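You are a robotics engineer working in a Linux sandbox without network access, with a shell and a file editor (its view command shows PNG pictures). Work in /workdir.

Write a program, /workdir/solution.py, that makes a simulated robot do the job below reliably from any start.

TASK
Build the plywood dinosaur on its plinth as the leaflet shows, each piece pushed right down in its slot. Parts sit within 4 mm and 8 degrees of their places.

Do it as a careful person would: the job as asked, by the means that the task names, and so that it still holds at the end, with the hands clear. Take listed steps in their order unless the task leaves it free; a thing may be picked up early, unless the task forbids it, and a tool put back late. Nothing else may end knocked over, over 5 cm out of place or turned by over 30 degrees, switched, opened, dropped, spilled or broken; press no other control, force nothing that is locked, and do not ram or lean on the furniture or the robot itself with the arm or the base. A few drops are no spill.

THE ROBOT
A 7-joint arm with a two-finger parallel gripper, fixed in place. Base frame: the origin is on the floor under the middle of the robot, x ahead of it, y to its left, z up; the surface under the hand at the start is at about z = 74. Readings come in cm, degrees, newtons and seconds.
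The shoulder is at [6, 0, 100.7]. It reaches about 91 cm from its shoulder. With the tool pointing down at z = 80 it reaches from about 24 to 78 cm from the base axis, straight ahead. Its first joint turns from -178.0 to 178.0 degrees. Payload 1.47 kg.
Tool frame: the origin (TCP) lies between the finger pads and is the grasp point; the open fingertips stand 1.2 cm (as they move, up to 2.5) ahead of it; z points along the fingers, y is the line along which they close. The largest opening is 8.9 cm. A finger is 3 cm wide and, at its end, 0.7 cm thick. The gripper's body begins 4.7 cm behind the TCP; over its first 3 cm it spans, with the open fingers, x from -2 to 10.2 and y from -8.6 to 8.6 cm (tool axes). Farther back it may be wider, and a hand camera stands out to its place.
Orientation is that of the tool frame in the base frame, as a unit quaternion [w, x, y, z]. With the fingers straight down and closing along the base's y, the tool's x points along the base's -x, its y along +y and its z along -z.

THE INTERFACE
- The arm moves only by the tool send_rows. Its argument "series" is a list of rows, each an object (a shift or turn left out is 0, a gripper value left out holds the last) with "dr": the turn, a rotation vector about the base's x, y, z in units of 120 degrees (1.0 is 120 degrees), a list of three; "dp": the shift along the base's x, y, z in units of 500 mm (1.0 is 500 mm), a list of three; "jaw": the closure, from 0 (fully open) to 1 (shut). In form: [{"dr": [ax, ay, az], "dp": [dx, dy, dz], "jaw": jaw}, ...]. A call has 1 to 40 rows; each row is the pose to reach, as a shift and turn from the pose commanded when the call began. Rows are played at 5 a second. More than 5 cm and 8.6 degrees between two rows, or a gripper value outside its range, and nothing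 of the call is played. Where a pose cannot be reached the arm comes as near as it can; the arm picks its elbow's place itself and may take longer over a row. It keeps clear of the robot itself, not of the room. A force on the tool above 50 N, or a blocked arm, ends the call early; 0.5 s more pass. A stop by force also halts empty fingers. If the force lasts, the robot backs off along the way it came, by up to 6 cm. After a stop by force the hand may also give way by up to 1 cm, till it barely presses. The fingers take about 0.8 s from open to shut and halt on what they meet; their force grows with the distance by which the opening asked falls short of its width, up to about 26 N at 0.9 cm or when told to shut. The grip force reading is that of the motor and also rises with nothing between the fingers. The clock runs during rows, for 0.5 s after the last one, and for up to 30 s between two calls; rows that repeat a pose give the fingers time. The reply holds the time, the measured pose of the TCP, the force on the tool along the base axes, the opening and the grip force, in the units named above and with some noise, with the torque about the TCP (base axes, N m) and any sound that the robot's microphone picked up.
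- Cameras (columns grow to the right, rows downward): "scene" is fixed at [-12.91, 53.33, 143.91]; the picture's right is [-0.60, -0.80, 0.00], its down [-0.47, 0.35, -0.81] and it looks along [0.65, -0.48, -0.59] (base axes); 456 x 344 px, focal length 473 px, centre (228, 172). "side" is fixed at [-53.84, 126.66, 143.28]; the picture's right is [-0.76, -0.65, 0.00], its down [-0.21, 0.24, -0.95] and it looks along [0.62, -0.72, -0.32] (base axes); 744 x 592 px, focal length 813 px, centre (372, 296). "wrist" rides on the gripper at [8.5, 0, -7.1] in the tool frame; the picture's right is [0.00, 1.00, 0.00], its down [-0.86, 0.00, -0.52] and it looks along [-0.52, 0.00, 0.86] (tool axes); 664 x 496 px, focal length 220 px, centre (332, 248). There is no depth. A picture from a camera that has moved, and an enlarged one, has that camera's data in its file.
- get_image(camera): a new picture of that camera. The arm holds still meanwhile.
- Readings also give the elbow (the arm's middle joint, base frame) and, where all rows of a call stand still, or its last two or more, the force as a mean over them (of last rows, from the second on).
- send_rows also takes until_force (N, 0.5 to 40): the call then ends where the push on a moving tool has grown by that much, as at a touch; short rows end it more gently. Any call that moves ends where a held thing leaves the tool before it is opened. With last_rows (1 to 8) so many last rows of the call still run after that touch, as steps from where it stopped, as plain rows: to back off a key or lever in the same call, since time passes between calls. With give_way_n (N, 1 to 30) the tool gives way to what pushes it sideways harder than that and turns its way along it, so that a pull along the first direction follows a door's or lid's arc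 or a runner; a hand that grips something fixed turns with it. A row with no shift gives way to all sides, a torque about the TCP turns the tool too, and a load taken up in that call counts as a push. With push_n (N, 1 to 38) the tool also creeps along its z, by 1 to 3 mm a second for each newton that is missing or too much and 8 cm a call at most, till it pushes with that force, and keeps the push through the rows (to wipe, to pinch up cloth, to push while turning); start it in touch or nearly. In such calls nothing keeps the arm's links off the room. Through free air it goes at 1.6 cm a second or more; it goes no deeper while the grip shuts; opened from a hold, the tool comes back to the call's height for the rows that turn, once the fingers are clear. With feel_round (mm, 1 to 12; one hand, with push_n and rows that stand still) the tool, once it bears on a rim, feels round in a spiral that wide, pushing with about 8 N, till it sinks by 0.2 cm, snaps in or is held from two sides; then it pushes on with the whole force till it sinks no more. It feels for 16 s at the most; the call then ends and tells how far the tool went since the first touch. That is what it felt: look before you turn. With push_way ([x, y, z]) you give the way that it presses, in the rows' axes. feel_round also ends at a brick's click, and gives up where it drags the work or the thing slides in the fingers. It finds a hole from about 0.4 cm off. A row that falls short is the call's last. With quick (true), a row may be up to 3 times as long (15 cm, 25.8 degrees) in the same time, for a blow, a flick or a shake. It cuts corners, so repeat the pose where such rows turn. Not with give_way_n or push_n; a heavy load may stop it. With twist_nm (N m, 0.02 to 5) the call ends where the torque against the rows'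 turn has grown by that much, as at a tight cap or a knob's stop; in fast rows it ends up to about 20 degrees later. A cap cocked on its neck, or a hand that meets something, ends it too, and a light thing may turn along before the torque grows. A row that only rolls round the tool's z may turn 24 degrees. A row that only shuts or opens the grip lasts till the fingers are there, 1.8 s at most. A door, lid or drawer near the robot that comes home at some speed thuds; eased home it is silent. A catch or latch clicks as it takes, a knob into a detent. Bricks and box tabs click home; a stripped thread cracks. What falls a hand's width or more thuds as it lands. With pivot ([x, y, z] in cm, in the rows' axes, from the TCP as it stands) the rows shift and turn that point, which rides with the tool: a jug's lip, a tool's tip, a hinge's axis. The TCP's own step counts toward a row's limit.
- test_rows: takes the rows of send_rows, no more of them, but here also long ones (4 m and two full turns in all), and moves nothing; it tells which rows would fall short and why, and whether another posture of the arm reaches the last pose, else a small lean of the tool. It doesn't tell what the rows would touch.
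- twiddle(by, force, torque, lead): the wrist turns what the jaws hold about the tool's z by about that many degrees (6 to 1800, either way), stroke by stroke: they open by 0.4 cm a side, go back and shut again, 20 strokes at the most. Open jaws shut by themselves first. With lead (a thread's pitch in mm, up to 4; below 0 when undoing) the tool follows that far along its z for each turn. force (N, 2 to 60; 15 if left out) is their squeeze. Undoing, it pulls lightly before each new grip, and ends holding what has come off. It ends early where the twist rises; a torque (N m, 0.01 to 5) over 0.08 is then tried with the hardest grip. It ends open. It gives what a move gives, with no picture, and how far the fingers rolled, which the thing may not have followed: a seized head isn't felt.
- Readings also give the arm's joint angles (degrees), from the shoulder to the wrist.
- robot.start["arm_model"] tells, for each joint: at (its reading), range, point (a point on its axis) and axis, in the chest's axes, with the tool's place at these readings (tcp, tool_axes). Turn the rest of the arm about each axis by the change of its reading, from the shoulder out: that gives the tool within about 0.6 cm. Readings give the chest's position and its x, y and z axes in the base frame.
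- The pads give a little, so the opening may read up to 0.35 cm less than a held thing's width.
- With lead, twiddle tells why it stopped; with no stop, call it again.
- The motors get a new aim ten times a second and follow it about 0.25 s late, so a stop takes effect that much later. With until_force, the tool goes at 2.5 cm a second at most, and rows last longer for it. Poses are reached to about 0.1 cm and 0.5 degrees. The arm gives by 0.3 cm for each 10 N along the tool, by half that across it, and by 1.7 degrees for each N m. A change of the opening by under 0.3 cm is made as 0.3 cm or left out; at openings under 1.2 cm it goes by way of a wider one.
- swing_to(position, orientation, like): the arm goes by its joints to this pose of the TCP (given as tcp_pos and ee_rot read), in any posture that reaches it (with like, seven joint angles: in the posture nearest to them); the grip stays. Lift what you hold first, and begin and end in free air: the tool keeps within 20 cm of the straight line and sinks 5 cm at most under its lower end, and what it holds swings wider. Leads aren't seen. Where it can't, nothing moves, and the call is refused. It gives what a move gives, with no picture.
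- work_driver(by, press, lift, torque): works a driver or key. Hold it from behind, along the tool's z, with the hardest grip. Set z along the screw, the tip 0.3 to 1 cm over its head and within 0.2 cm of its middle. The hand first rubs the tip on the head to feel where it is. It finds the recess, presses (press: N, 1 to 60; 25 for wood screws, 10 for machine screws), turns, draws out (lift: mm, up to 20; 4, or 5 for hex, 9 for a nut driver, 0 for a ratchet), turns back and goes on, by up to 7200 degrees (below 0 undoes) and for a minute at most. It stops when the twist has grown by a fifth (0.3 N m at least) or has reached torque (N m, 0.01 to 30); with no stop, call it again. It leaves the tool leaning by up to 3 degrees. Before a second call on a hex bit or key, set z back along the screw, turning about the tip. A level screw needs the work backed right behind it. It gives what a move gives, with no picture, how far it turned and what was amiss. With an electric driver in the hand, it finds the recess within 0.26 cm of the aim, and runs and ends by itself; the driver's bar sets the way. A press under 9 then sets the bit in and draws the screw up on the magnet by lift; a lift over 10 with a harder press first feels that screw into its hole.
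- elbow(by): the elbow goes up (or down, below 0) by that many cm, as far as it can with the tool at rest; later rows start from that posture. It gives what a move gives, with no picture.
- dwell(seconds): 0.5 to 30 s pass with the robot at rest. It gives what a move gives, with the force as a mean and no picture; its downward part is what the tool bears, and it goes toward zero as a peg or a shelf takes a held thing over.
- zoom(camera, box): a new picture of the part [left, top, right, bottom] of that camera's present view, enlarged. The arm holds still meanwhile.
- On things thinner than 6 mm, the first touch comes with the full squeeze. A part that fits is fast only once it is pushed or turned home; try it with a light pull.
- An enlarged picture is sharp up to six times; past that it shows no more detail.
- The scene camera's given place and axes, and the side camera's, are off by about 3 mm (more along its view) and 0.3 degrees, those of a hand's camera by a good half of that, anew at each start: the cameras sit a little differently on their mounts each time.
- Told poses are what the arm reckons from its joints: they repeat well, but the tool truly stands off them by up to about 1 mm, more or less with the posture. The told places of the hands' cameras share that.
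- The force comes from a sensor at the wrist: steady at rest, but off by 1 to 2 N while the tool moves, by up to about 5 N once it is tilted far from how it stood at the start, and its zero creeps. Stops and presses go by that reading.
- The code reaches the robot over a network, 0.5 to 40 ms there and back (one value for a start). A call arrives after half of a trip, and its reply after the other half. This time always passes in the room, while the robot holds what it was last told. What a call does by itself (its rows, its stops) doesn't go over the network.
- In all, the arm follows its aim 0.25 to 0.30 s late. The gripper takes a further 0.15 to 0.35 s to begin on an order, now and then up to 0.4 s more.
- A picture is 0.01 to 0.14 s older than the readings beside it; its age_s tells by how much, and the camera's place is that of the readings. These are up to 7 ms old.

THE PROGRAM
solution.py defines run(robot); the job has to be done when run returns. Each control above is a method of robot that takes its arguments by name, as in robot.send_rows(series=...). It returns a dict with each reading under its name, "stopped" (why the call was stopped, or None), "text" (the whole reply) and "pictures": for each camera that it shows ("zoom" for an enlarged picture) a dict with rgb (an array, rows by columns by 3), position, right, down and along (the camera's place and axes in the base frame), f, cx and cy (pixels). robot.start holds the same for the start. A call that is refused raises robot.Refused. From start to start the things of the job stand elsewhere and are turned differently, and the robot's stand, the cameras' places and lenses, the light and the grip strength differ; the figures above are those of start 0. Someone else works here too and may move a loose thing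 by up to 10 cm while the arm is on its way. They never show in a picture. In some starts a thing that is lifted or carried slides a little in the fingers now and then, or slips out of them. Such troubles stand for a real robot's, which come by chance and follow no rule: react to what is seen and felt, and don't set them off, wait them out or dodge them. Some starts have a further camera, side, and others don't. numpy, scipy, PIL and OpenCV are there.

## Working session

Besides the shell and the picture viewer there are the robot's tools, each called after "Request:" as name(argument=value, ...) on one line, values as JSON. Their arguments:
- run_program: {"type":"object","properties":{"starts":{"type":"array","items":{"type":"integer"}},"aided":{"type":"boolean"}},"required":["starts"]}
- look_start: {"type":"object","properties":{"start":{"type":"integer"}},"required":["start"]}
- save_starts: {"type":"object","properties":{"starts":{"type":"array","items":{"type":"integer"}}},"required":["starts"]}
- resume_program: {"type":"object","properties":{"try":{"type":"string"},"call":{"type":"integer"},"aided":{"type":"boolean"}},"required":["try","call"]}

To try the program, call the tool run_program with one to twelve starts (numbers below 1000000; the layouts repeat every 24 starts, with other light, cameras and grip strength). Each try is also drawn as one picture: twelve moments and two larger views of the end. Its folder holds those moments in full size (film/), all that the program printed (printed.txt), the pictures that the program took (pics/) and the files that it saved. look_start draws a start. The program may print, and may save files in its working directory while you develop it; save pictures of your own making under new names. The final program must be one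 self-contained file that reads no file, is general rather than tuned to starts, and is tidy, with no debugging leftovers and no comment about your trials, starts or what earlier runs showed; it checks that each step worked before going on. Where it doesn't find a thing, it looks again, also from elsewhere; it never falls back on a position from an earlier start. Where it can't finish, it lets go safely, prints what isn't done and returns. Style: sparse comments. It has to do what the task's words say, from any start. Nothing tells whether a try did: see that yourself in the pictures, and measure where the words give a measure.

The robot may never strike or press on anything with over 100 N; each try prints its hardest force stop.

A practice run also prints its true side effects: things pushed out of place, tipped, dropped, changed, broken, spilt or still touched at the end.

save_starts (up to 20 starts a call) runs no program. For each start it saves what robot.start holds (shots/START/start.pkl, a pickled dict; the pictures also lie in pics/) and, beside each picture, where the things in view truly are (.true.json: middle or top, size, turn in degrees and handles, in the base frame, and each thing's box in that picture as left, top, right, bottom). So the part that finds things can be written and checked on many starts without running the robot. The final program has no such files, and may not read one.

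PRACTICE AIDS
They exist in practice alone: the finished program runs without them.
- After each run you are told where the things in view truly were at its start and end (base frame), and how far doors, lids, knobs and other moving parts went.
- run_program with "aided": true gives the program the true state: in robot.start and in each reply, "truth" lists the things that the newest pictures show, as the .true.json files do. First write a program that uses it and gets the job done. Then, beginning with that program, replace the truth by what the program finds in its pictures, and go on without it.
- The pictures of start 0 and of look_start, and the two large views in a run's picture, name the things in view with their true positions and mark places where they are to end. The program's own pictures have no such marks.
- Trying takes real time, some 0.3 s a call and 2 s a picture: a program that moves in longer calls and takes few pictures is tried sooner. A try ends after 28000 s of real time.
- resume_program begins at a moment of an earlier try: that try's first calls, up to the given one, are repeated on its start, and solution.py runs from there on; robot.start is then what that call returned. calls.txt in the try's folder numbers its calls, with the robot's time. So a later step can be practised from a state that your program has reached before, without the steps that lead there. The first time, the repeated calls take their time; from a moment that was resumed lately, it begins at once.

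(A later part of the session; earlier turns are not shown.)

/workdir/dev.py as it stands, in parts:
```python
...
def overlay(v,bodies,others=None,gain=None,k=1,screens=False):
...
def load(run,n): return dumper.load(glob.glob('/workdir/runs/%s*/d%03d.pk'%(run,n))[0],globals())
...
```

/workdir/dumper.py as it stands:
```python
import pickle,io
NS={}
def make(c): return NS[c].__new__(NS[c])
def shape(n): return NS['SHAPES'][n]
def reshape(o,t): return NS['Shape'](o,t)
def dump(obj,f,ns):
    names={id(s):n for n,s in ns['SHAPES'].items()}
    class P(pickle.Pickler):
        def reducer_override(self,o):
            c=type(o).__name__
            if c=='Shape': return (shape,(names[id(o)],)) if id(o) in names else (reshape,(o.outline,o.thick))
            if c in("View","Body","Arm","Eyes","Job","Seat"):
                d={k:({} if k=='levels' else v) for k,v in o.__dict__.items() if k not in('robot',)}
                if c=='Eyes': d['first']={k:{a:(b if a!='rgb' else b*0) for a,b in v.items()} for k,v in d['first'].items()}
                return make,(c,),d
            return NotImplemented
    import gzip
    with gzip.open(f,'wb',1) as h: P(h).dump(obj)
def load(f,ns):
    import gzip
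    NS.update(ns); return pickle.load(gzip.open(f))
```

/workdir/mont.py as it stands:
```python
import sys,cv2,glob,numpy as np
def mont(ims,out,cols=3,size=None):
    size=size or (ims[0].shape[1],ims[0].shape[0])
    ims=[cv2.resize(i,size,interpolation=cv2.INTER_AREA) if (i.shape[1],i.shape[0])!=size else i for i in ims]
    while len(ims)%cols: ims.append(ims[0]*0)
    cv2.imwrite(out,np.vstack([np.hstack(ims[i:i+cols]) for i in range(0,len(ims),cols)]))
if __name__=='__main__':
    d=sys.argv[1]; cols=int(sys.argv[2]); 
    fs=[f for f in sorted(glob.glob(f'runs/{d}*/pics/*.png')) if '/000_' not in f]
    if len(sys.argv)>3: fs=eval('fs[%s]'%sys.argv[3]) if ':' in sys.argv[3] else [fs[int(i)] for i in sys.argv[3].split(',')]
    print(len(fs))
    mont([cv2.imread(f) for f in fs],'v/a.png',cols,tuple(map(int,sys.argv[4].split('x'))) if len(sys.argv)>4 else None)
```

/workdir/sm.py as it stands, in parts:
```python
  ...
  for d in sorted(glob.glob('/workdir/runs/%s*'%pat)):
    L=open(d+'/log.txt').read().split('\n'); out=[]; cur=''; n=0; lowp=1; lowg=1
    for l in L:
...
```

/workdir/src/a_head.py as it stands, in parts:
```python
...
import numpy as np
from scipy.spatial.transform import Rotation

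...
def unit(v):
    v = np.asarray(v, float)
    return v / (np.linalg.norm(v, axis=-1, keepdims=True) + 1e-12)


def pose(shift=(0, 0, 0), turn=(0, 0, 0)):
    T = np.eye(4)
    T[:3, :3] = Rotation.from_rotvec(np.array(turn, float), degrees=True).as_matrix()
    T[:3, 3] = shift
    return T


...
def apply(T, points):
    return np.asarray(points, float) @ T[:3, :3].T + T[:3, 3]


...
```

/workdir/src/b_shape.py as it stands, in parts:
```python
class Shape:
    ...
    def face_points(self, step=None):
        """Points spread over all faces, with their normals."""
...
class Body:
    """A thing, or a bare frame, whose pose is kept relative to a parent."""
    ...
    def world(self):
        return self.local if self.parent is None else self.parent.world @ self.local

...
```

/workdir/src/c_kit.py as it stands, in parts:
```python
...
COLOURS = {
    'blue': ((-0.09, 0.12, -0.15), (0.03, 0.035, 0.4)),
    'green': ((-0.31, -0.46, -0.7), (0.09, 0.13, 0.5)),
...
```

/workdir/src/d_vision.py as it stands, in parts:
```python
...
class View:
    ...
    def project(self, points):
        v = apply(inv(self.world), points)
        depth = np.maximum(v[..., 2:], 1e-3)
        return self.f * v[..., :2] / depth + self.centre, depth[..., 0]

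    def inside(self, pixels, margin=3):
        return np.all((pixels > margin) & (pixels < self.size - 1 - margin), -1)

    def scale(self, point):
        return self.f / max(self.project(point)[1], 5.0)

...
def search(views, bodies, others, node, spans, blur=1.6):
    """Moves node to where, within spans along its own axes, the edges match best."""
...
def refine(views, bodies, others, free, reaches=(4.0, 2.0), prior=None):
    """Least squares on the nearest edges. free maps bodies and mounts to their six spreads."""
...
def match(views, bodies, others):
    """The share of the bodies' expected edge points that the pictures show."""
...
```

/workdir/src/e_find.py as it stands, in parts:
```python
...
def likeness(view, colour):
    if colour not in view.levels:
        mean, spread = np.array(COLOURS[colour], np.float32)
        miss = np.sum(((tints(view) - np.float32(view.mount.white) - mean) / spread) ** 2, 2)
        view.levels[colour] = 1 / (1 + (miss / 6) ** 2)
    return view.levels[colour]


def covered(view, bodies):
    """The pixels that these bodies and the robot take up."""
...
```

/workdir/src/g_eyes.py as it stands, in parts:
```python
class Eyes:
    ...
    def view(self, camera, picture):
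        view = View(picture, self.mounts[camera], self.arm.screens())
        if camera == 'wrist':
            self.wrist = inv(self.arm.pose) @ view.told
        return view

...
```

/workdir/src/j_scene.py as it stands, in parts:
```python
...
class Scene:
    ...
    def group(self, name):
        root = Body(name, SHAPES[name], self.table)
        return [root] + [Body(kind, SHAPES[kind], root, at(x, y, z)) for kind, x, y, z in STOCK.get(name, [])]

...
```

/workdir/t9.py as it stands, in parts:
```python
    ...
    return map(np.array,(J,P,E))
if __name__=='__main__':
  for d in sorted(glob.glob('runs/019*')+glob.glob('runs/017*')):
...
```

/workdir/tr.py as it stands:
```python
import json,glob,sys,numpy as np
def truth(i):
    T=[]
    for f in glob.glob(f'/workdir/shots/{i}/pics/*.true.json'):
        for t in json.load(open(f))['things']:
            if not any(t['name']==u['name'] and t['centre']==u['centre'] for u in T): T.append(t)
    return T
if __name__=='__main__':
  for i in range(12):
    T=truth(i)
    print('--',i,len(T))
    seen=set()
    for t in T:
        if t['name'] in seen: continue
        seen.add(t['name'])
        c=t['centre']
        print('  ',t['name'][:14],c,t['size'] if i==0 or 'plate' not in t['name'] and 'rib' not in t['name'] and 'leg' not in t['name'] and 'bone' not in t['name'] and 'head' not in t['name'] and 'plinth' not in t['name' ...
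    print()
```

Request:
run_program(starts=[0,28,33,53,56,72,76,100], aided=true)

```text
start 0: the program ran to its end; ended at 293 s after 181 calls; force stops 0; side effects: none; picture: runs/022_start0/film.png
truly, at the start (base frame, cm): dinosaur plinth middle [53.1, -3.6, 75.0], turned -111.0 degrees; narrow leg piece middle [59.4, 34.3, 78.8], turned -108.0 degrees; wide leg piece middle [55.9, 23.3, 78.8], turned -108.0 degrees; backbone piece middle [30.5, -7.4, 79.4], turned -99.0 degrees; head piece middle [34.3, 21.7, 75.7], turned -84.0 degrees; small rib piece middle [46.8, 37.7, 78.3], turned -108.0 degrees; yellow back plate middle [44.9, -28.6, 77.1], turned -86.0 degrees; yellow back plate middle [50.9, -35.7, 77.1], turned -86.0 degrees; large rib piece middle [53.1, 36.0, 79.0], turned -108.0 degrees; orange back plate middle [45.4, -36.1, 77.7], turned -86.0 degrees; orange back plate middle [50.4, -28.2, 77.7], turned -86.0 degrees; large rib piece middle [49.6, 25.0, 79.0], turned -108.0 degrees; orange back plate middle [51.4, -43.2, 77.7], turned -86.0 degrees; orange back plate middle [56.4, -35.3, 77.7], turned -86.0 degrees; small rib piece middle [43.5, 27.2, 78.3], turned -108.0 degrees; yellow back plate middle [46.0, -43.6, 77.1], turned -86.0 degrees
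truly, at the end (base frame, cm): dinosaur plinth middle [53.1, -3.6, 75.0], turned -111.0 degrees; narrow leg piece middle [59.4, 34.3, 78.8], turned -108.0 degrees; wide leg piece middle [53.6, -7.5, 76.3], turned 177.0 degrees; backbone piece middle [41.5, -8.1, 75.5], turned -111.0 degrees; head piece middle [33.1, 20.8, 75.7], turned -71.0 degrees; small rib piece middle [48.9, 35.1, 76.3], turned -114.0 degrees; yellow back plate middle [45.0, -28.7, 77.1], turned -85.0 degrees; yellow back plate middle [51.2, -35.7, 77.1], turned -85.0 degrees; large rib piece middle [53.2, 36.0, 79.0], turned -108.0 degrees; orange back plate middle [45.7, -36.1, 77.7], turned -85.0 degrees; orange back plate middle [50.5, -28.2, 77.7], turned -85.0 degrees; large rib piece middle [49.7, 25.0, 79.0], turned -108.0 degrees; orange back plate middle [52.2, -43.6, 76.1], turned -86.0 degrees; orange back plate middle [56.6, -35.2, 77.7], turned -85.0 degrees; small rib piece middle [43.6, 27.2, 78.3], turned -108.0 degrees; yellow back plate middle [45.6, -44.0, 76.1], turned -77.0 degrees

start 28: the program ran to its end; ended at 275 s after 162 calls; force stops 0; side effects: none; picture: runs/022_start28/film.png
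truly, at the start (base frame, cm): dinosaur plinth middle [34.1, 50.2, 75.0], turned 114.0 degrees; narrow leg piece middle [12.2, 79.0, 78.8], turned -43.0 degrees; wide leg piece middle [20.6, 71.1, 78.8], turned -43.0 degrees; backbone piece middle [22.5, 28.9, 79.4], turned -39.0 degrees; head piece middle [4.5, 49.4, 75.7], turned -51.0 degrees; small rib piece middle [3.6, 69.2, 78.3], turned -43.0 degrees; yellow back plate middle [45.8, 26.8, 77.1], turned -51.0 degrees; yellow back plate middle [54.8, 24.4, 77.1], turned -51.0 degrees; large rib piece middle [7.9, 74.1, 79.0], turned -43.0 degrees; orange back plate middle [50.5, 21.0, 77.7], turned -51.0 degrees; orange back plate middle [50.1, 30.3, 77.7], turned -51.0 degrees; large rib piece middle [16.3, 66.2, 79.0], turned -43.0 degrees; orange back plate middle [59.5, 18.5, 77.7], turned -51.0 degrees; orange back plate middle [59.1, 27.8, 77.7], turned -51.0 degrees; small rib piece middle [11.7, 61.6, 78.3], turned -43.0 degrees; yellow back plate middle [55.2, 15.1, 77.1], turned -51.0 degrees
truly, at the end (base frame, cm): dinosaur plinth middle [34.1, 50.2, 75.0], turned 114.0 degrees; narrow leg piece middle [30.9, 36.8, 75.6], turned 77.0 degrees; wide leg piece middle [32.1, 54.7, 78.8], turned -156.0 degrees; backbone piece middle [27.8, 37.9, 75.7], turned 125.0 degrees; head piece middle [11.3, 48.1, 75.7], turned -22.0 degrees; small rib piece middle [3.8, 69.3, 78.3], turned -43.0 degrees; yellow back plate middle [45.9, 26.8, 77.1], turned -51.0 degrees; yellow back plate middle [54.9, 24.5, 77.1], turned -51.0 degrees; large rib piece middle [8.0, 74.2, 79.0], turned -43.0 degrees; orange back plate middle [50.7, 21.0, 77.7], turned -51.0 degrees; orange back plate middle [50.2, 30.3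, 77.7], turned -51.0 degrees; large rib piece middle [35.6, 46.3, 76.3], turned -140.0 degrees; orange back plate middle [49.5, 38.7, 74.9], turned 111.0 degrees; orange back plate middle [59.2, 28.0, 77.7], turned -51.0 degrees; small rib piece middle [11.8, 61.8, 78.3], turned -43.0 degrees; yellow back plate middle [49.2, 40.4, 74.3], turned -165.0 degrees

start 33: the program ran to its end; ended at 282 s after 168 calls; force stops 0; side effects: none; picture: runs/022_start33/film.png
truly, at the start (base frame, cm): dinosaur plinth middle [53.8, 1.9, 75.0], turned -92.0 degrees; narrow leg piece middle [57.2, 38.0, 78.8], turned -83.0 degrees; wide leg piece middle [58.5, 26.5, 78.8], turned -83.0 degrees; backbone piece middle [34.3, 3.9, 79.4], turned -82.0 degrees; head piece middle [31.0, 29.6, 75.7], turned -153.0 degrees; small rib piece middle [44.4, 36.0, 78.3], turned -83.0 degrees; yellow back plate middle [41.7, -23.7, 77.1], turned -88.0 degrees; yellow back plate middle [47.5, -30.9, 77.1], turned -88.0 degrees; large rib piece middle [50.8, 37.0, 79.0], turned -83.0 degrees; orange back plate middle [42.0, -31.2, 77.7], turned -88.0 degrees; orange back plate middle [47.2, -23.5, 77.7], turned -88.0 degrees; large rib piece middle [52.1, 25.5, 79.0], turned -83.0 degrees; orange back plate middle [47.9, -38.4, 77.7], turned -88.0 degrees; orange back plate middle [53.0, -30.7, 77.7], turned -88.0 degrees; small rib piece middle [45.6, 25.1, 78.3], turned -83.0 degrees; yellow back plate middle [42.4, -38.7, 77.1], turned -88.0 degrees
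truly, at the end (base frame, cm): dinosaur plinth middle [53.8, 1.9, 75.0], turned -92.0 degrees; narrow leg piece middle [51.8, 32.4, 80.0], turned -81.0 degrees; wide leg piece middle [53.6, -3.0, 78.9], turned 178.0 degrees; backbone piece middle [44.2, 7.9, 75.8], turned -74.0 degrees; head piece middle [34.6, 29.2, 75.7], turned -146.0 degrees; small rib piece middle [44.1, 35.9, 78.3], turned -83.0 degrees; yellow back plate middle [41.6, -23.6, 77.1], turned -88.0 degrees; yellow back plate middle [47.3, -30.9, 77.1], turned -88.0 degrees; large rib piece middle [50.5, 37.0, 79.0], turned -83.0 degrees; orange back plate middle [41.8, -31.1, 77.7], turned -88.0 degrees; orange back plate middle [47.1, -23.4, 77.7], turned -88.0 degrees; large rib piece middle [51.9, 25.5, 79.0], turned -83.0 degrees; orange back plate middle [62.7, -4.9, 75.9], turned 148.0 degrees; orange back plate middle [52.8, -30.8, 77.7], turned -88.0 degrees; small rib piece middle [45.4, 25.0, 78.3], turned -83.0 degrees; yellow back plate middle [53.7, -13.5, 75.6], turned -2.0 degrees

start 53: the program ran to its end; ended at 312 s after 179 calls; force stops 0; side effects: none; picture: runs/022_start53/film.png
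truly, at the start (base frame, cm): dinosaur plinth middle [46.8, 42.5, 75.0], turned 148.0 degrees; narrow leg piece middle [17.2, 76.4, 78.8], turned -49.0 degrees; wide leg piece middle [24.7, 67.7, 78.8], turned -49.0 degrees; backbone piece middle [31.6, 28.3, 79.4], turned -61.0 degrees; head piece middle [9.7, 53.1, 75.7], turned -96.0 degrees; small rib piece middle [7.7, 67.6, 78.3], turned -49.0 degrees; yellow back plate middle [60.0, 11.5, 77.1], turned -19.0 degrees; yellow back plate middle [68.8, 14.3, 77.1], turned -19.0 degrees; large rib piece middle [12.4, 72.0, 79.0], turned -49.0 degrees; orange back plate middle [67.1, 9.1, 77.7], turned -19.0 degrees; orange back plate middle [61.7, 16.7, 77.7], turned -19.0 degrees; large rib piece middle [20.0, 63.3, 79.0], turned -49.0 degrees; orange back plate middle [75.9, 11.9, 77.7], turned -19.0 degrees; orange back plate middle [70.6, 19.5, 77.7], turned -19.0 degrees; small rib piece middle [14.9, 59.2, 78.3], turned -49.0 degrees; yellow back plate middle [74.2, 6.7, 77.1], turned -19.0 degrees
truly, at the end (base frame, cm): dinosaur plinth middle [46.8, 42.5, 75.0], turned 148.0 degrees; narrow leg piece middle [55.2, 37.1, 78.8], turned -122.0 degrees; wide leg piece middle [42.5, 45.2, 78.8], turned -122.0 degrees; backbone piece middle [33.8, 33.2, 75.9], turned 160.0 degrees; head piece middle [10.7, 55.3, 75.7], turned -97.0 degrees; small rib piece middle [38.0, 47.4, 76.3], turned 173.0 degrees; yellow back plate middle [60.0, 11.6, 77.1], turned -19.0 degrees; yellow back plate middle [68.8, 14.4, 77.1], turned -19.0 degrees; large rib piece middle [12.4, 72.1, 79.0], turned -49.0 degrees; orange back plate middle [67.6, 11.5, 76.1], turned -17.0 degrees; orange back plate middle [61.7,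 16.8, 77.7], turned -19.0 degrees; large rib piece middle [45.3, 58.8, 74.3], turned 36.0 degrees; orange back plate middle [75.9, 12.0, 77.7], turned -19.0 degrees; orange back plate middle [70.6, 19.6, 77.7], turned -19.0 degrees; small rib piece middle [14.9, 59.3, 78.3], turned -49.0 degrees; yellow back plate middle [59.8, 32.6, 76.2], turned -29.0 degrees

start 56: the program ran to its end; ended at 334 s after 198 calls; force stops 0; side effects: none; picture: runs/022_start56/film.png
truly, at the start (base frame, cm): dinosaur plinth middle [35.5, 43.5, 75.0], turned -48.0 degrees; narrow leg piece middle [12.9, 79.0, 78.8], turned -39.0 degrees; wide leg piece middle [21.9, 71.8, 78.8], turned -39.0 degrees; backbone piece middle [26.0, 27.9, 79.4], turned -40.0 degrees; head piece middle [6.7, 49.8, 75.7], turned -153.0 degrees; small rib piece middle [5.2, 68.5, 78.3], turned -39.0 degrees; yellow back plate middle [48.0, 15.6, 77.1], turned -24.0 degrees; yellow back plate middle [57.1, 17.5, 77.1], turned -24.0 degrees; large rib piece middle [9.0, 73.8, 79.0], turned -39.0 degrees; orange back plate middle [54.8, 12.5, 77.7], turned -24.0 degrees; orange back plate middle [50.2, 20.6, 77.7], turned -24.0 degrees; large rib piece middle [18.0, 66.6, 79.0], turned -39.0 degrees; orange back plate middle [63.9, 14.5, 77.7], turned -24.0 degrees; orange back plate middle [59.3, 22.6, 77.7], turned -24.0 degrees; small rib piece middle [13.8, 61.7, 78.3], turned -39.0 degrees; yellow back plate middle [61.7, 9.5, 77.1], turned -24.0 degrees
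truly, at the end (base frame, cm): dinosaur plinth middle [35.5, 43.5, 75.0], turned -48.0 degrees; narrow leg piece middle [24.4, 55.7, 76.2], turned -124.0 degrees; wide leg piece middle [19.3, 69.5, 78.8], turned -38.0 degrees; backbone piece middle [29.8, 37.0, 75.8], turned -39.0 degrees; head piece middle [19.5, 51.8, 74.9], turned 36.0 degrees; small rib piece middle [19.8, 44.2, 75.8], turned -114.0 degrees; yellow back plate middle [48.1, 15.7, 77.1], turned -24.0 degrees; yellow back plate middle [57.2, 17.7, 77.1], turned -24.0 degrees; large rib piece middle [6.4, 71.3, 79.0], turned -38.0 degrees; orange back plate middle [55.0, 12.7, 77.7], turned -24.0 degrees; orange back plate middle [50.3, 20.7, 77.7], turned -24.0 degrees; large rib piece middle [13.6, 61.9, 78.4], turned -38.0 degrees; orange back plate middle [33.7, 43.8, 78.8], turned 129.0 degrees; orange back plate middle [59.4, 22.8, 77.7], turned -24.0 degrees; small rib piece middle [11.2, 59.2, 78.3], turned -38.0 degrees; yellow back plate middle [35.5, 56.4, 74.3], turned -129.0 degrees

start 72: the program ran to its end; ended at 345 s after 195 calls; force stops 0; side effects: none; picture: runs/022_start72/film.png
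truly, at the start (base frame, cm): dinosaur plinth middle [53.1, -3.6, 75.0], turned -111.0 degrees; narrow leg piece middle [59.4, 34.3, 78.8], turned -108.0 degrees; wide leg piece middle [55.9, 23.3, 78.8], turned -108.0 degrees; backbone piece middle [30.5, -7.4, 79.4], turned -99.0 degrees; head piece middle [34.3, 21.7, 75.7], turned -84.0 degrees; small rib piece middle [46.8, 37.7, 78.3], turned -108.0 degrees; yellow back plate middle [44.9, -28.6, 77.1], turned -86.0 degrees; yellow back plate middle [50.9, -35.7, 77.1], turned -86.0 degrees; large rib piece middle [53.1, 36.0, 79.0], turned -108.0 degrees; orange back plate middle [45.4, -36.1, 77.7], turned -86.0 degrees; orange back plate middle [50.4, -28.2, 77.7], turned -86.0 degrees; large rib piece middle [49.6, 25.0, 79.0], turned -108.0 degrees; orange back plate middle [51.4, -43.2, 77.7], turned -86.0 degrees; orange back plate middle [56.4, -35.3, 77.7], turned -86.0 degrees; small rib piece middle [43.5, 27.2, 78.3], turned -108.0 degrees; yellow back plate middle [46.0, -43.6, 77.1], turned -86.0 degrees
truly, at the end (base frame, cm): dinosaur plinth middle [53.1, -3.6, 75.0], turned -111.0 degrees; narrow leg piece middle [56.7, 5.7, 78.8], turned 159.0 degrees; wide leg piece middle [51.2, -8.2, 78.8], turned 159.0 degrees; backbone piece middle [52.4, -5.4, 84.3], turned -111.0 degrees; head piece middle [60.0, 14.1, 84.8], turned -111.0 degrees; small rib piece middle [49.1, 14.2, 75.5], turned -161.0 degrees; yellow back plate middle [45.1, -28.5, 77.1], turned -86.0 degrees; yellow back plate middle [51.1, -35.7, 77.1], turned -86.0 degrees; large rib piece middle [51.9, 12.7, 77.0], turned -151.0 degrees; orange back plate middle [45.5, -36.1, 77.7], turned -86.0 degrees; orange back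 plate middle [50.6, -28.2, 77.7], turned -86.0 degrees; large rib piece middle [49.7, 25.0, 79.0], turned -108.0 degrees; orange back plate middle [45.6, -33.4, 77.8], turned 8.0 degrees; orange back plate middle [56.6, -35.3, 77.7], turned -86.0 degrees; small rib piece middle [43.6, 27.2, 78.3], turned -108.0 degrees; yellow back plate middle [56.2, -18.5, 76.2], turned -7.0 degrees

start 76: the program ran to its end; ended at 363 s after 196 calls; force stops 0; side effects: none; picture: runs/022_start76/film.png
truly, at the start (base frame, cm): dinosaur plinth middle [34.1, 50.2, 75.0], turned 114.0 degrees; narrow leg piece middle [12.2, 79.0, 78.8], turned -43.0 degrees; wide leg piece middle [20.6, 71.1, 78.8], turned -43.0 degrees; backbone piece middle [22.5, 28.9, 79.4], turned -39.0 degrees; head piece middle [4.5, 49.4, 75.7], turned -51.0 degrees; small rib piece middle [3.6, 69.2, 78.3], turned -43.0 degrees; yellow back plate middle [45.8, 26.8, 77.1], turned -51.0 degrees; yellow back plate middle [54.8, 24.4, 77.1], turned -51.0 degrees; large rib piece middle [7.9, 74.1, 79.0], turned -43.0 degrees; orange back plate middle [50.5, 21.0, 77.7], turned -51.0 degrees; orange back plate middle [50.1, 30.3, 77.7], turned -51.0 degrees; large rib piece middle [16.3, 66.2, 79.0], turned -43.0 degrees; orange back plate middle [59.5, 18.5, 77.7], turned -51.0 degrees; orange back plate middle [59.1, 27.8, 77.7], turned -51.0 degrees; small rib piece middle [11.7, 61.6, 78.3], turned -43.0 degrees; yellow back plate middle [55.2, 15.1, 77.1], turned -51.0 degrees
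truly, at the end (base frame, cm): dinosaur plinth middle [34.1, 50.2, 75.0], turned 114.0 degrees; narrow leg piece middle [38.1, 41.0, 78.8], turned -157.0 degrees; wide leg piece middle [32.1, 54.7, 78.8], turned -156.0 degrees; backbone piece middle [33.3, 51.9, 84.3], turned 114.0 degrees; head piece middle [41.7, 32.8, 84.8], turned 114.0 degrees; small rib piece middle [20.6, 42.5, 77.5], turned 101.0 degrees; yellow back plate middle [45.9, 26.8, 77.1], turned -51.0 degrees; yellow back plate middle [54.9, 24.4, 77.1], turned -51.0 degrees; large rib piece middle [7.9, 74.1, 79.0], turned -43.0 degrees; orange back plate middle [50.6, 21.0, 77.7], turned -51.0 degrees; orange back plate middle [50.2, 30.3, 77.7], turned -51.0 degrees; large rib piece middle [30.6, 37.4, 75.7], turned 34.0 degrees; orange back plate middle [38.8, 44.8, 77.9], turned -69.0 degrees; orange back plate middle [59.1, 27.9, 77.7], turned -51.0 degrees; small rib piece middle [11.7, 61.6, 78.3], turned -43.0 degrees; yellow back plate middle [51.2, 27.3, 78.0], turned 7.0 degrees

start 100: the program ran to its end; ended at 463 s after 233 calls; force stops 0; side effects: none; picture: runs/022_start100/film.png
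truly, at the start (base frame, cm): dinosaur plinth middle [34.1, 50.2, 75.0], turned 114.0 degrees; narrow leg piece middle [12.2, 79.0, 78.8], turned -43.0 degrees; wide leg piece middle [20.6, 71.1, 78.8], turned -43.0 degrees; backbone piece middle [22.5, 28.9, 79.4], turned -39.0 degrees; head piece middle [4.5, 49.4, 75.7], turned -51.0 degrees; small rib piece middle [3.6, 69.2, 78.3], turned -43.0 degrees; yellow back plate middle [45.8, 26.8, 77.1], turned -51.0 degrees; yellow back plate middle [54.8, 24.4, 77.1], turned -51.0 degrees; large rib piece middle [7.9, 74.1, 79.0], turned -43.0 degrees; orange back plate middle [50.5, 21.0, 77.7], turned -51.0 degrees; orange back plate middle [50.1, 30.3, 77.7], turned -51.0 degrees; large rib piece middle [16.3, 66.2, 79.0], turned -43.0 degrees; orange back plate middle [59.5, 18.5, 77.7], turned -51.0 degrees; orange back plate middle [59.1, 27.8, 77.7], turned -51.0 degrees; small rib piece middle [11.7, 61.6, 78.3], turned -43.0 degrees; yellow back plate middle [55.2, 15.1, 77.1], turned -51.0 degrees
truly, at the end (base frame, cm): dinosaur plinth middle [34.0, 50.1, 75.0], turned 114.0 degrees; narrow leg piece middle [38.1, 41.0, 78.8], turned -156.0 degrees; wide leg piece middle [32.0, 54.7, 78.8], turned -156.0 degrees; backbone piece middle [33.3, 51.9, 84.3], turned 114.0 degrees; head piece middle [41.7, 32.7, 84.8], turned 114.0 degrees; small rib piece middle [37.0, 43.3, 84.8], turned -157.0 degrees; yellow back plate middle [45.9, 26.8, 77.1], turned -51.0 degrees; yellow back plate middle [54.9, 24.5, 77.1], turned -51.0 degrees; large rib piece middle [33.0, 52.4, 86.2], turned -156.0 degrees; orange back plate middle [50.6, 21.0, 77.7], turned -51.0 degrees; orange back plate middle [50.2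, 30.3, 77.7], turned -51.0 degrees; large rib piece middle [35.0, 47.9, 85.8], turned -156.0 degrees; orange back plate middle [43.0, 43.9, 78.8], turned 77.0 degrees; orange back plate middle [59.2, 27.9, 77.7], turned -51.0 degrees; small rib piece middle [31.0, 57.0, 85.9], turned -157.0 degrees; yellow back plate middle [46.3, 36.1, 76.2], turned 57.0 degrees
```

```bash
cd /workdir; cat > fall.py <<'E'
from dev import *
import re,os
def cases(pat='02[12]'):
    out=[]
    for d in sorted(glob.glob('/workdir/runs/%s_*'%pat)):
        for l in open(d+'/log.txt'):
            m=re.search(r'FALLEN \[(\d+)\]',l)
            if m: out.append((os.path.basename(d),int(m.group(1))))
    return out
if __name__=='__main__':
    C=cases(); print(len(C))
    ims=[]
    for k,(r,n) in enumerate(C):
        job,views,piece,centre,T=load(r,n)
        v=views[1]; im=np.clip(v.rgb[:,:,::-1]*(175/np.quantile(v.rgb,.9)),0,255).astype('u1').copy()
        im=cv2.resize(im,(320,241),interpolation=cv2.INTER_AREA)
        cv2.putText(im,'%d %s'%(k,piece.name),(3,14),0,.5,(0,0,255),1); ims.append(im)
        if k==0: print([t for t in T if t['name'].startswith(piece.name)])
    for j in range(0,len(ims),20):
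        p=ims[j:j+20]; p+=[p[0]*0]*(-len(p)%5)
        cv2.imwrite('v/f%d.png'%(j//20),np.vstack([np.hstack(p[i:i+5]) for i in range(0,len(p),5)]))
E
python3 fall.py
```

```text
57
[{'name': 'wide leg piece', 'centre': [35.2, 54.2, 75.9], 'size': [9.4, 0.6, 8.1], 'yaw': -91.0, 'tilt': 76, 'foot_top_z': [73.9, 77.8]}]
```

View /workdir/v/f0.png

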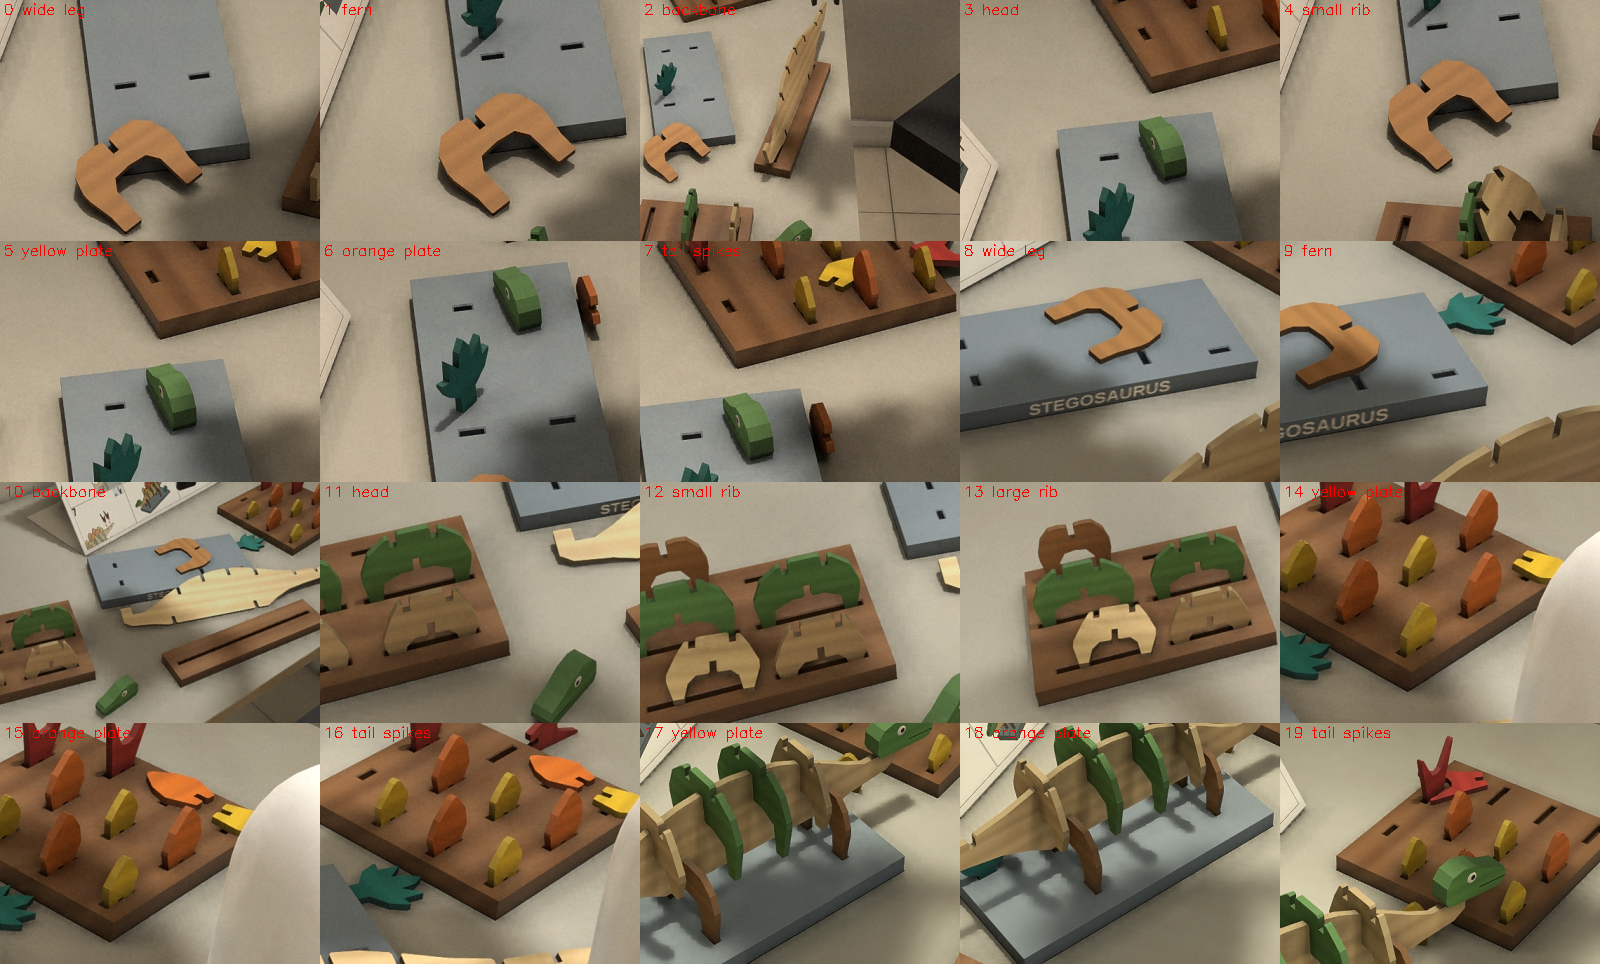

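```bash
cd /workdir; cat > v/x.py <<'E'
from fall import *
N={'wide leg':'wide leg','narrow leg':'narrow','backbone':'backbone','head':'head','small rib':'small rib','large rib':'large rib','yellow plate':'yellow','orange plate':'orange'}
for k,(r,n) in enumerate(cases()):
    job,views,piece,centre,T=load(r,n)
    ts=[t for t in T if t['name'].startswith(N.get(piece.name,'zz'))]
    known=[b.middle for b in job.bodies if b.name==piece.name]
    ts=[t for t in ts if all(np.linalg.norm(m-t['centre'])>1 for m in known)]
    print(k,r[9:],piece.name,[(t['centre'],t.get('tilt',0)) for t in ts], 'd=%.0f'%np.linalg.norm((ts[0]['centre']-centre)[:2]) if ts else '')
E
PYTHONPATH=. python3 v/x.py
```

```text
Traceback (most recent call last):
  File "/workdir/v/x.py", line 1, in <module>
    from fall import *
  File "/workdir/fall.py", line 1, in <module>
    from dev import *
  File "/workdir/dev.py", line 2, in <module>
    exec(''.join(open(f).read() for f in sorted(glob.glob('/workdir/src/*.py'))))
    ~~~~^^^^^^^^^^^^^^^^^^^^^^^^^^^^^^^^^^^^^^^^^^^^^^^^^^^^^^^^^^^^^^^^^^^^^^^^^
  File "<string>", line 4, in <module>
ModuleNotFoundError: No module named 'cv2'
```

```bash
cd /workdir; cp v/x.py x.py; python3 x.py
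```

```text
0 5 wide leg [([35.2, 54.2, 75.9], 76)] d=10
1 5 fern [] 
2 5 backbone [([32.4, 28.8, 79.8], 14)] d=3
3 5 head [([53.5, 36.2, 77.7], 0)] d=9
4 5 small rib [([20.1, 59.7, 79.1], 30)] d=17
5 5 yellow plate [([65.4, 15.9, 76.1], 90)] d=16
6 5 orange plate [([50.7, 31.3, 75.9], 109)] d=9
7 5 tail spikes [] 
8 0 wide leg [([53.6, -7.5, 76.3], 90)] d=2
9 0 fern [] 
10 0 backbone [([41.5, -8.1, 75.5], 74)] d=11
11 0 head [([33.1, 20.8, 75.7], 0)] d=14
12 0 small rib [([49.0, 35.1, 76.3], 90)] d=14
13 0 large rib [([53.2, 36.0, 79.0], 0)] d=6
14 0 yellow plate [([45.4, -43.9, 76.1], 90)] d=9
15 0 orange plate [([52.1, -43.6, 76.1], 90)] d=5
16 0 tail spikes [] 
17 100 yellow plate [([46.3, 36.1, 76.2], 0)] d=8
18 100 orange plate [([43.0, 43.9, 78.8], 0)] d=8
19 100 tail spikes [] 
20 28 narrow leg [([29.9, 37.0, 75.5], 101)] d=9
21 28 backbone [([27.8, 37.9, 75.7], 72)] d=13
22 28 head [([11.3, 48.1, 75.7], 0)] d=7
23 28 large rib [([32.6, 50.0, 80.2], 0)] d=3
24 28 yellow plate [([49.2, 40.4, 74.3], 90)] d=11
25 28 orange plate [([49.5, 38.7, 74.9], 90)] d=14
26 28 tail spikes [] 
27 33 narrow leg [([52.8, 33.5, 79.8], 25)] d=6
28 33 backbone [([44.2, 7.9, 75.8], 81)] d=6
29 33 head [([34.6, 29.2, 75.7], 0)] d=15
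30 33 yellow plate [([54.1, -14.5, 76.2], 0)] d=9
31 33 orange plate [([62.7, -4.9, 75.9], 115)] d=14
32 33 tail spikes [] 
33 53 backbone [([33.8, 33.2, 75.9], 95)] d=7
34 53 head [([10.7, 55.3, 75.7], 0)] d=6
35 53 small rib [([38.0, 47.4, 76.3], 90)] d=11
36 53 large rib [([45.3, 58.8, 74.3], 90)] d=18
37 53 yellow plate [([59.8, 32.6, 76.2], 0)] d=9
38 53 orange plate [([67.6, 11.5, 76.1], 90)] d=15
39 56 wide leg [([19.0, 69.2, 78.8], 0)] d=0
40 56 narrow leg [([28.2, 51.8, 80.0], 0)] d=1
41 56 backbone [([29.9, 37.2, 75.8], 76)] d=2
42 56 head [([19.5, 51.7, 74.9], 90)] d=4
43 56 small rib [([19.8, 44.2, 75.8], 95)] d=12
44 56 large rib [([13.6, 61.9, 78.4], 52)] d=3
45 56 yellow plate [([35.5, 56.4, 74.3], 90)] d=10
46 56 orange plate [([33.7, 43.8, 78.8], 0)] d=1
47 72 small rib [([50.1, 13.9, 75.8], 82)] d=10
48 72 large rib [([51.9, 12.7, 77.0], 96)] d=16
49 72 yellow plate [([56.2, -18.5, 76.2], 0)] d=11
50 72 orange plate [([45.5, -33.4, 77.8], 70)] d=9
51 72 tail spikes [] 
52 76 small rib [([20.6, 42.5, 77.5], 180)] d=10
53 76 large rib [([30.6, 37.4, 75.7], 93)] d=10
54 76 yellow plate [([51.1, 27.2, 78.0], 0)] d=7
55 76 orange plate [([38.8, 44.8, 77.9], 109)] d=5
56 76 tail spikes [] 
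```

```bash
cd /workdir
cat > src/ea_hunt.py <<'E'
# ---------------------------------------------------------------- finding a piece that lies anyhow

class Evidence:
    """What a picture says for a thing of some colour being at a point, given the things that are known."""

    def __init__(self, view, colour, bodies, centre):
        self.view = view
        known = likeness(view, 'table')
        for other in {b.shape.colour for b in bodies}:
            mask = covered(view, [b for b in bodies if b.shape.colour == other])
            known = np.maximum(known, likeness(view, other) * cv2.dilate(mask, np.ones((5, 5), np.uint8)))
        odds = np.log((likeness(view, colour) + 0.06) / (known + 0.12))
        odds[likeness(view, colour) * known > 0.2] *= 0.3
        self.odds = np.float32(odds * (1 - covered(view, [])))
        self.cell = int(np.ceil(0.3 * view.scale(centre)))
        pixels, depth = view.project(np.vstack([apply(b.world, b.shape.face_points(0.17)[:, :3]) for b in bodies]))
        seen = view.inside(pixels, 0)
        self.depth = np.full(view.size // self.cell + 1, np.inf)
        np.minimum.at(self.depth, tuple((pixels[seen] // self.cell).astype(int).T), depth[seen])

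    def at(self, points):
        pixels, depth = self.view.project(points)
        seen = self.view.inside(pixels, 0)
        x, y = np.moveaxis(np.where(seen[..., None], pixels + 0.5, 0).astype(int), -1, 0)
        return self.odds[y, x] * (seen & (depth < self.depth[x // self.cell, y // self.cell] + 0.9))


def support(evidence, shape, turns, places, floor):
    """How well poses of a shape, given by their turns and the places of its middle, explain the pictures."""
    p = shape.face_points()
    p = p[np.random.default_rng(0).permutation(len(p))[:130]]
    R = turns.as_matrix()
    points = (p[:, :3] - shape.middle) @ R.transpose(0, 2, 1) + places[:, None]
    total = -6 * np.maximum(floor - points[..., 2], 0).mean(1)
    for e in evidence:
        toward = unit(np.einsum('nij,ni->nj', R, e.view.world[:3, 3] - places))
        total += np.mean(np.maximum(toward @ p[:, 3:].T, 0) * e.at(points), 1)
    return total


def hunt(views, shape, others, centre, span, count=6):
    """The likeliest poses of a loose piece on or above the table, within span of centre."""
    rng, floor = np.random.default_rng(0), centre[2]
    evidence = [Evidence(v, shape.colour, others, centre) for v in views]
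    size = np.linalg.norm(shape.high - shape.low)
    cell = 0.8 if span > 15 else 0.5
    flat = np.arange(-span, span, cell)
    grid = centre + np.stack(np.meshgrid(flat, flat, np.arange(0.4, 19, cell), indexing='ij'), -1)
    votes = np.sort([e.at(grid) for e in evidence], 0)
    votes = np.maximum(votes[:-1].sum(0) + np.minimum(votes[-1], 0.5) - 0.5, 0)
    votes = ndimage.gaussian_filter(votes, np.array([1, 1, 0.5]) * min(size / 4, 5) / cell, mode='nearest')
    found = []
    for _ in range(3):
        peak = grid[np.unravel_index(np.argmax(votes), votes.shape)]
        votes[np.linalg.norm(grid - peak, axis=-1) < 0.6 * size] = 0
        n = 2400
        angles = np.c_[rng.uniform(0, 360, n), rng.uniform(-90, 90, n), rng.uniform(0, 360, n)]
        angles[:n // 3, 1] = rng.choice([-90, 90], n // 3)
        angles[-n // 6:, 1:] = 0
        turns, places = Rotation.from_euler('ZXY', angles, degrees=True), peak + rng.normal(0, size / 16, (n, 3))
        scores = support(evidence, shape, turns, places, floor)
        for keep, reach in zip(np.geomspace(120, 6, 24).astype(int), np.geomspace(0.12, 0.012, 24) * min(size, 20)):
            best = np.argsort(-scores)[:keep]
            i = np.repeat(best, 400 // keep)
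            step = rng.normal(0, reach, (len(i), 6)) * (rng.random((len(i), 6)) < 0.6)
            step[::400 // keep] = 0
            turns = turns[i] * Rotation.from_rotvec(step[:, 3:] * 3.5 / (shape.high - shape.low)[[2, 0, 0]])
            places = places[i] + step[:, :3]
            scores = support(evidence, shape, turns, places, floor)
            i = np.argmax(scores.reshape(keep, -1), 1) + np.arange(keep) * (400 // keep)
            turns, places, scores = turns[i], places[i], scores[i]
        found += [(s, pose(p, r) @ at(*-shape.middle)) for s, p, r in zip(scores, places, turns.as_rotvec(degrees=True))]
    return sorted(found, key=lambda f: -f[0])[:count]


E
sed -i "s/^from scipy.spatial.transform import Rotation/from scipy import ndimage\nfrom scipy.spatial.transform import Rotation/" src/a_head.py
sed -i "s/^    'blue': ((-0.09/    'table': ((0.0, 0.0, -0.15), (0.04, 0.05, 0.45)),\n    'blue': ((-0.09/" src/c_kit.py
ls src; cat > t10.py <<'E'
from fall import *
import time
N={'wide leg':'wide leg','narrow leg':'narrow','backbone':'backbone','head':'head','small rib':'small rib','large rib':'large rib','yellow plate':'yellow','orange plate':'orange'}
C=cases(); ks=[int(a) for a in sys.argv[1:]] or range(len(C)); ims=[]
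for k in ks:
    job,views,piece,centre,T=load(*C[k])
    ts=[t for t in T if t['name'].startswith(N.get(piece.name,'zz'))]
    known=[b.middle for b in job.bodies if b.name==piece.name]
    ts=[t for t in ts if all(np.linalg.norm(m-t['centre'])>1 for m in known)]
    t0=time.time()
    F=hunt(views,piece.shape,job.bodies,centre,26)
    piece.parent=None; res=[]
    for s,P in F:
        piece.local=P
        node=Body('n',None,None,P@at(*piece.shape.middle)); piece.parent=node; piece.local=at(*-piece.shape.middle)
        refine(views,[piece],job.bodies+[piece],{node:(.5,.5,.5,8,8,8)},(8,5,3,2))
        res.append((match(views,[piece],job.bodies+[piece]),s,piece.world)); piece.parent=None
    m,s,P=max(res,key=lambda r:r[0]+.2*r[1]); piece.local=P
    tilt=np.degrees(np.arccos(P[2,2]))
    print(k,piece.name,'m%.2f s%.2f'%(m,s),'err %.1f tilt %.0f/%.0f'%(np.linalg.norm(piece.middle-ts[0]['centre']),tilt,ts[0].get('tilt',0)) if ts else (piece.middle,round(tilt)),'t%.1f'%(time.time()-t0))
    row=[]
    for v in views[:4]:
        im=overlay(v,[piece],job.bodies+[piece]); c=v.project(piece.middle)[0]; r=max(v.scale(piece.middle)*np.linalg.norm(piece.shape.high-piece.shape.low)*.62,20)
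        row.append(cv2.warpAffine(im,np.array([[75/r,0,75-c[0]*75/r],[0,75/r,75-c[1]*75/r]]),(150,150)))
    im=np.hstack(row); cv2.putText(im,str(k),(3,14),0,.5,(0,0,255),1); ims.append(im)
for j in range(0,len(ims),21):
    p=ims[j:j+21]; p+=[p[0]*0]*(-len(p)%3)
    cv2.imwrite('v/h%d.png'%(j//21),np.vstack([np.hstack(p[i:i+3]) for i in range(0,len(p),3)]))
E
python3 t10.py
```

```text
a_head.py
b_shape.py
c_kit.py
d_vision.py
e_find.py
ea_hunt.py
f_arm.py
g_eyes.py
h_grasp.py
i_job.py
j_scene.py
k_plan.py
l_job.py
0 wide leg m0.68 s2.10 err 0.2 tilt 77/76 t4.0
1 fern m0.40 s1.42 (array([46.85, 46.28, 79.26]), 83) t3.1
2 backbone m0.68 s0.64 err 0.1 tilt 14/14 t3.4
3 head m0.69 s2.15 err 0.2 tilt 1/0 t3.1
4 small rib m0.22 s0.87 err 17.7 tilt 74/30 t3.1
5 yellow plate m0.80 s1.12 err 0.2 tilt 89/90 t2.8
6 orange plate m0.55 s1.26 err 0.1 tilt 108/109 t2.9
7 tail spikes m0.83 s1.36 (array([62.4 ,  6.68, 75.29]), 108) t2.8
8 wide leg m0.72 s2.96 err 0.1 tilt 90/90 t3.2
9 fern m0.75 s3.40 (array([ 50.82, -22.03,  74.37]), 90) t3.0
10 backbone m0.67 s1.64 err 0.1 tilt 74/74 t3.3
11 head m0.79 s2.27 err 0.1 tilt 0/0 t2.9
12 small rib m0.19 s0.66 err 28.3 tilt 113/90 t3.1
13 large rib m0.65 s1.93 err 0.1 tilt 0/0 t3.0
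14 yellow plate m0.78 s3.00 err 0.1 tilt 91/90 t2.8
15 orange plate m0.86 s3.46 err 0.1 tilt 89/90 t2.8
16 tail spikes m0.69 s1.35 (array([ 57.8 , -49.7 ,  76.01]), 75) t2.8
17 yellow plate m0.70 s1.35 err 0.3 tilt 1/0 t3.0
18 orange plate m0.70 s0.67 err 0.3 tilt 1/0 t2.9
19 tail spikes m0.71 s2.91 (array([66.44, 26.28, 76.14]), 90) t2.9
20 narrow leg m0.61 s2.93 err 0.1 tilt 100/101 t3.0
21 backbone m0.62 s1.77 err 0.1 tilt 72/72 t3.4
22 head m0.50 s2.08 err 0.2 tilt 16/0 t3.0
23 large rib m0.80 s2.12 err 0.1 tilt 0/0 t3.4
24 yellow plate m0.77 s2.05 err 0.1 tilt 90/90 t3.0
25 orange plate m0.61 s1.47 err 0.1 tilt 90/90 t2.8
26 tail spikes m0.78 s2.60 (array([30.99, 51.71, 76.29]), 90) t2.9
27 narrow leg m0.67 s0.34 err 0.1 tilt 26/25 t3.2
28 backbone m0.41 s1.61 err 3.4 tilt 82/81 t3.4
29 head m0.80 s2.43 err 0.1 tilt 0/0 t3.0
30 yellow plate m0.75 s1.58 err 0.1 tilt 0/0 t3.0
31 orange plate m0.66 s1.23 err 0.1 tilt 115/115 t3.0
32 tail spikes m0.62 s3.33 (array([ 54.2 , -15.76,  75.3 ]), 73) t2.8
33 backbone m0.80 s1.28 err 0.0 tilt 95/95 t3.2
34 head m0.38 s2.37 err 0.4 tilt 57/0 t2.8
35 small rib m0.78 s1.45 err 0.1 tilt 90/90 t2.9
36 large rib m0.70 s1.73 err 0.2 tilt 90/90 t3.1
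37 yellow plate m0.64 s1.58 err 0.1 tilt 0/0 t2.9
38 orange plate m0.90 s2.05 err 0.1 tilt 91/90 t2.8
39 wide leg m0.71 s0.78 err 0.2 tilt 0/0 t3.2
40 narrow leg m0.75 s1.63 err 0.2 tilt 0/0 t3.2
41 backbone m0.78 s1.05 err 0.2 tilt 77/76 t3.3
42 head m0.48 s2.84 err 0.8 tilt 89/90 t3.1
43 small rib m0.20 s1.90 err 1.2 tilt 96/95 t3.2
44 large rib m0.60 s3.03 err 0.2 tilt 52/52 t3.3
45 yellow plate m0.16 s2.43 err 13.2 tilt 78/90 t2.7
46 orange plate m0.69 s1.30 err 0.2 tilt 1/0 t3.0
47 small rib m0.78 s2.72 err 0.2 tilt 83/82 t3.1
48 large rib m0.70 s3.05 err 0.1 tilt 95/96 t3.1
49 yellow plate m0.80 s1.62 err 0.1 tilt 0/0 t3.0
50 orange plate m0.73 s1.56 err 0.2 tilt 71/70 t2.9
51 tail spikes m0.81 s3.39 (array([ 51.  , -40.29,  76.15]), 90) t3.1
52 small rib m0.70 s1.90 err 0.1 tilt 180/180 t3.2
53 large rib m0.68 s3.55 err 0.2 tilt 92/93 t3.5
54 yellow plate m0.24 s1.59 err 0.9 tilt 80/0 t3.1
55 orange plate m0.90 s0.83 err 0.2 tilt 109/109 t3.0
56 tail spikes m0.77 s0.95 (array([56.87, 35.85, 79.03]), 1) t2.9
```

```bash
cd /workdir; python3 t10.py 1 4 12 22 28 34 42 43 45 54 6 44 >/dev/null
```

```text
(no output)
```

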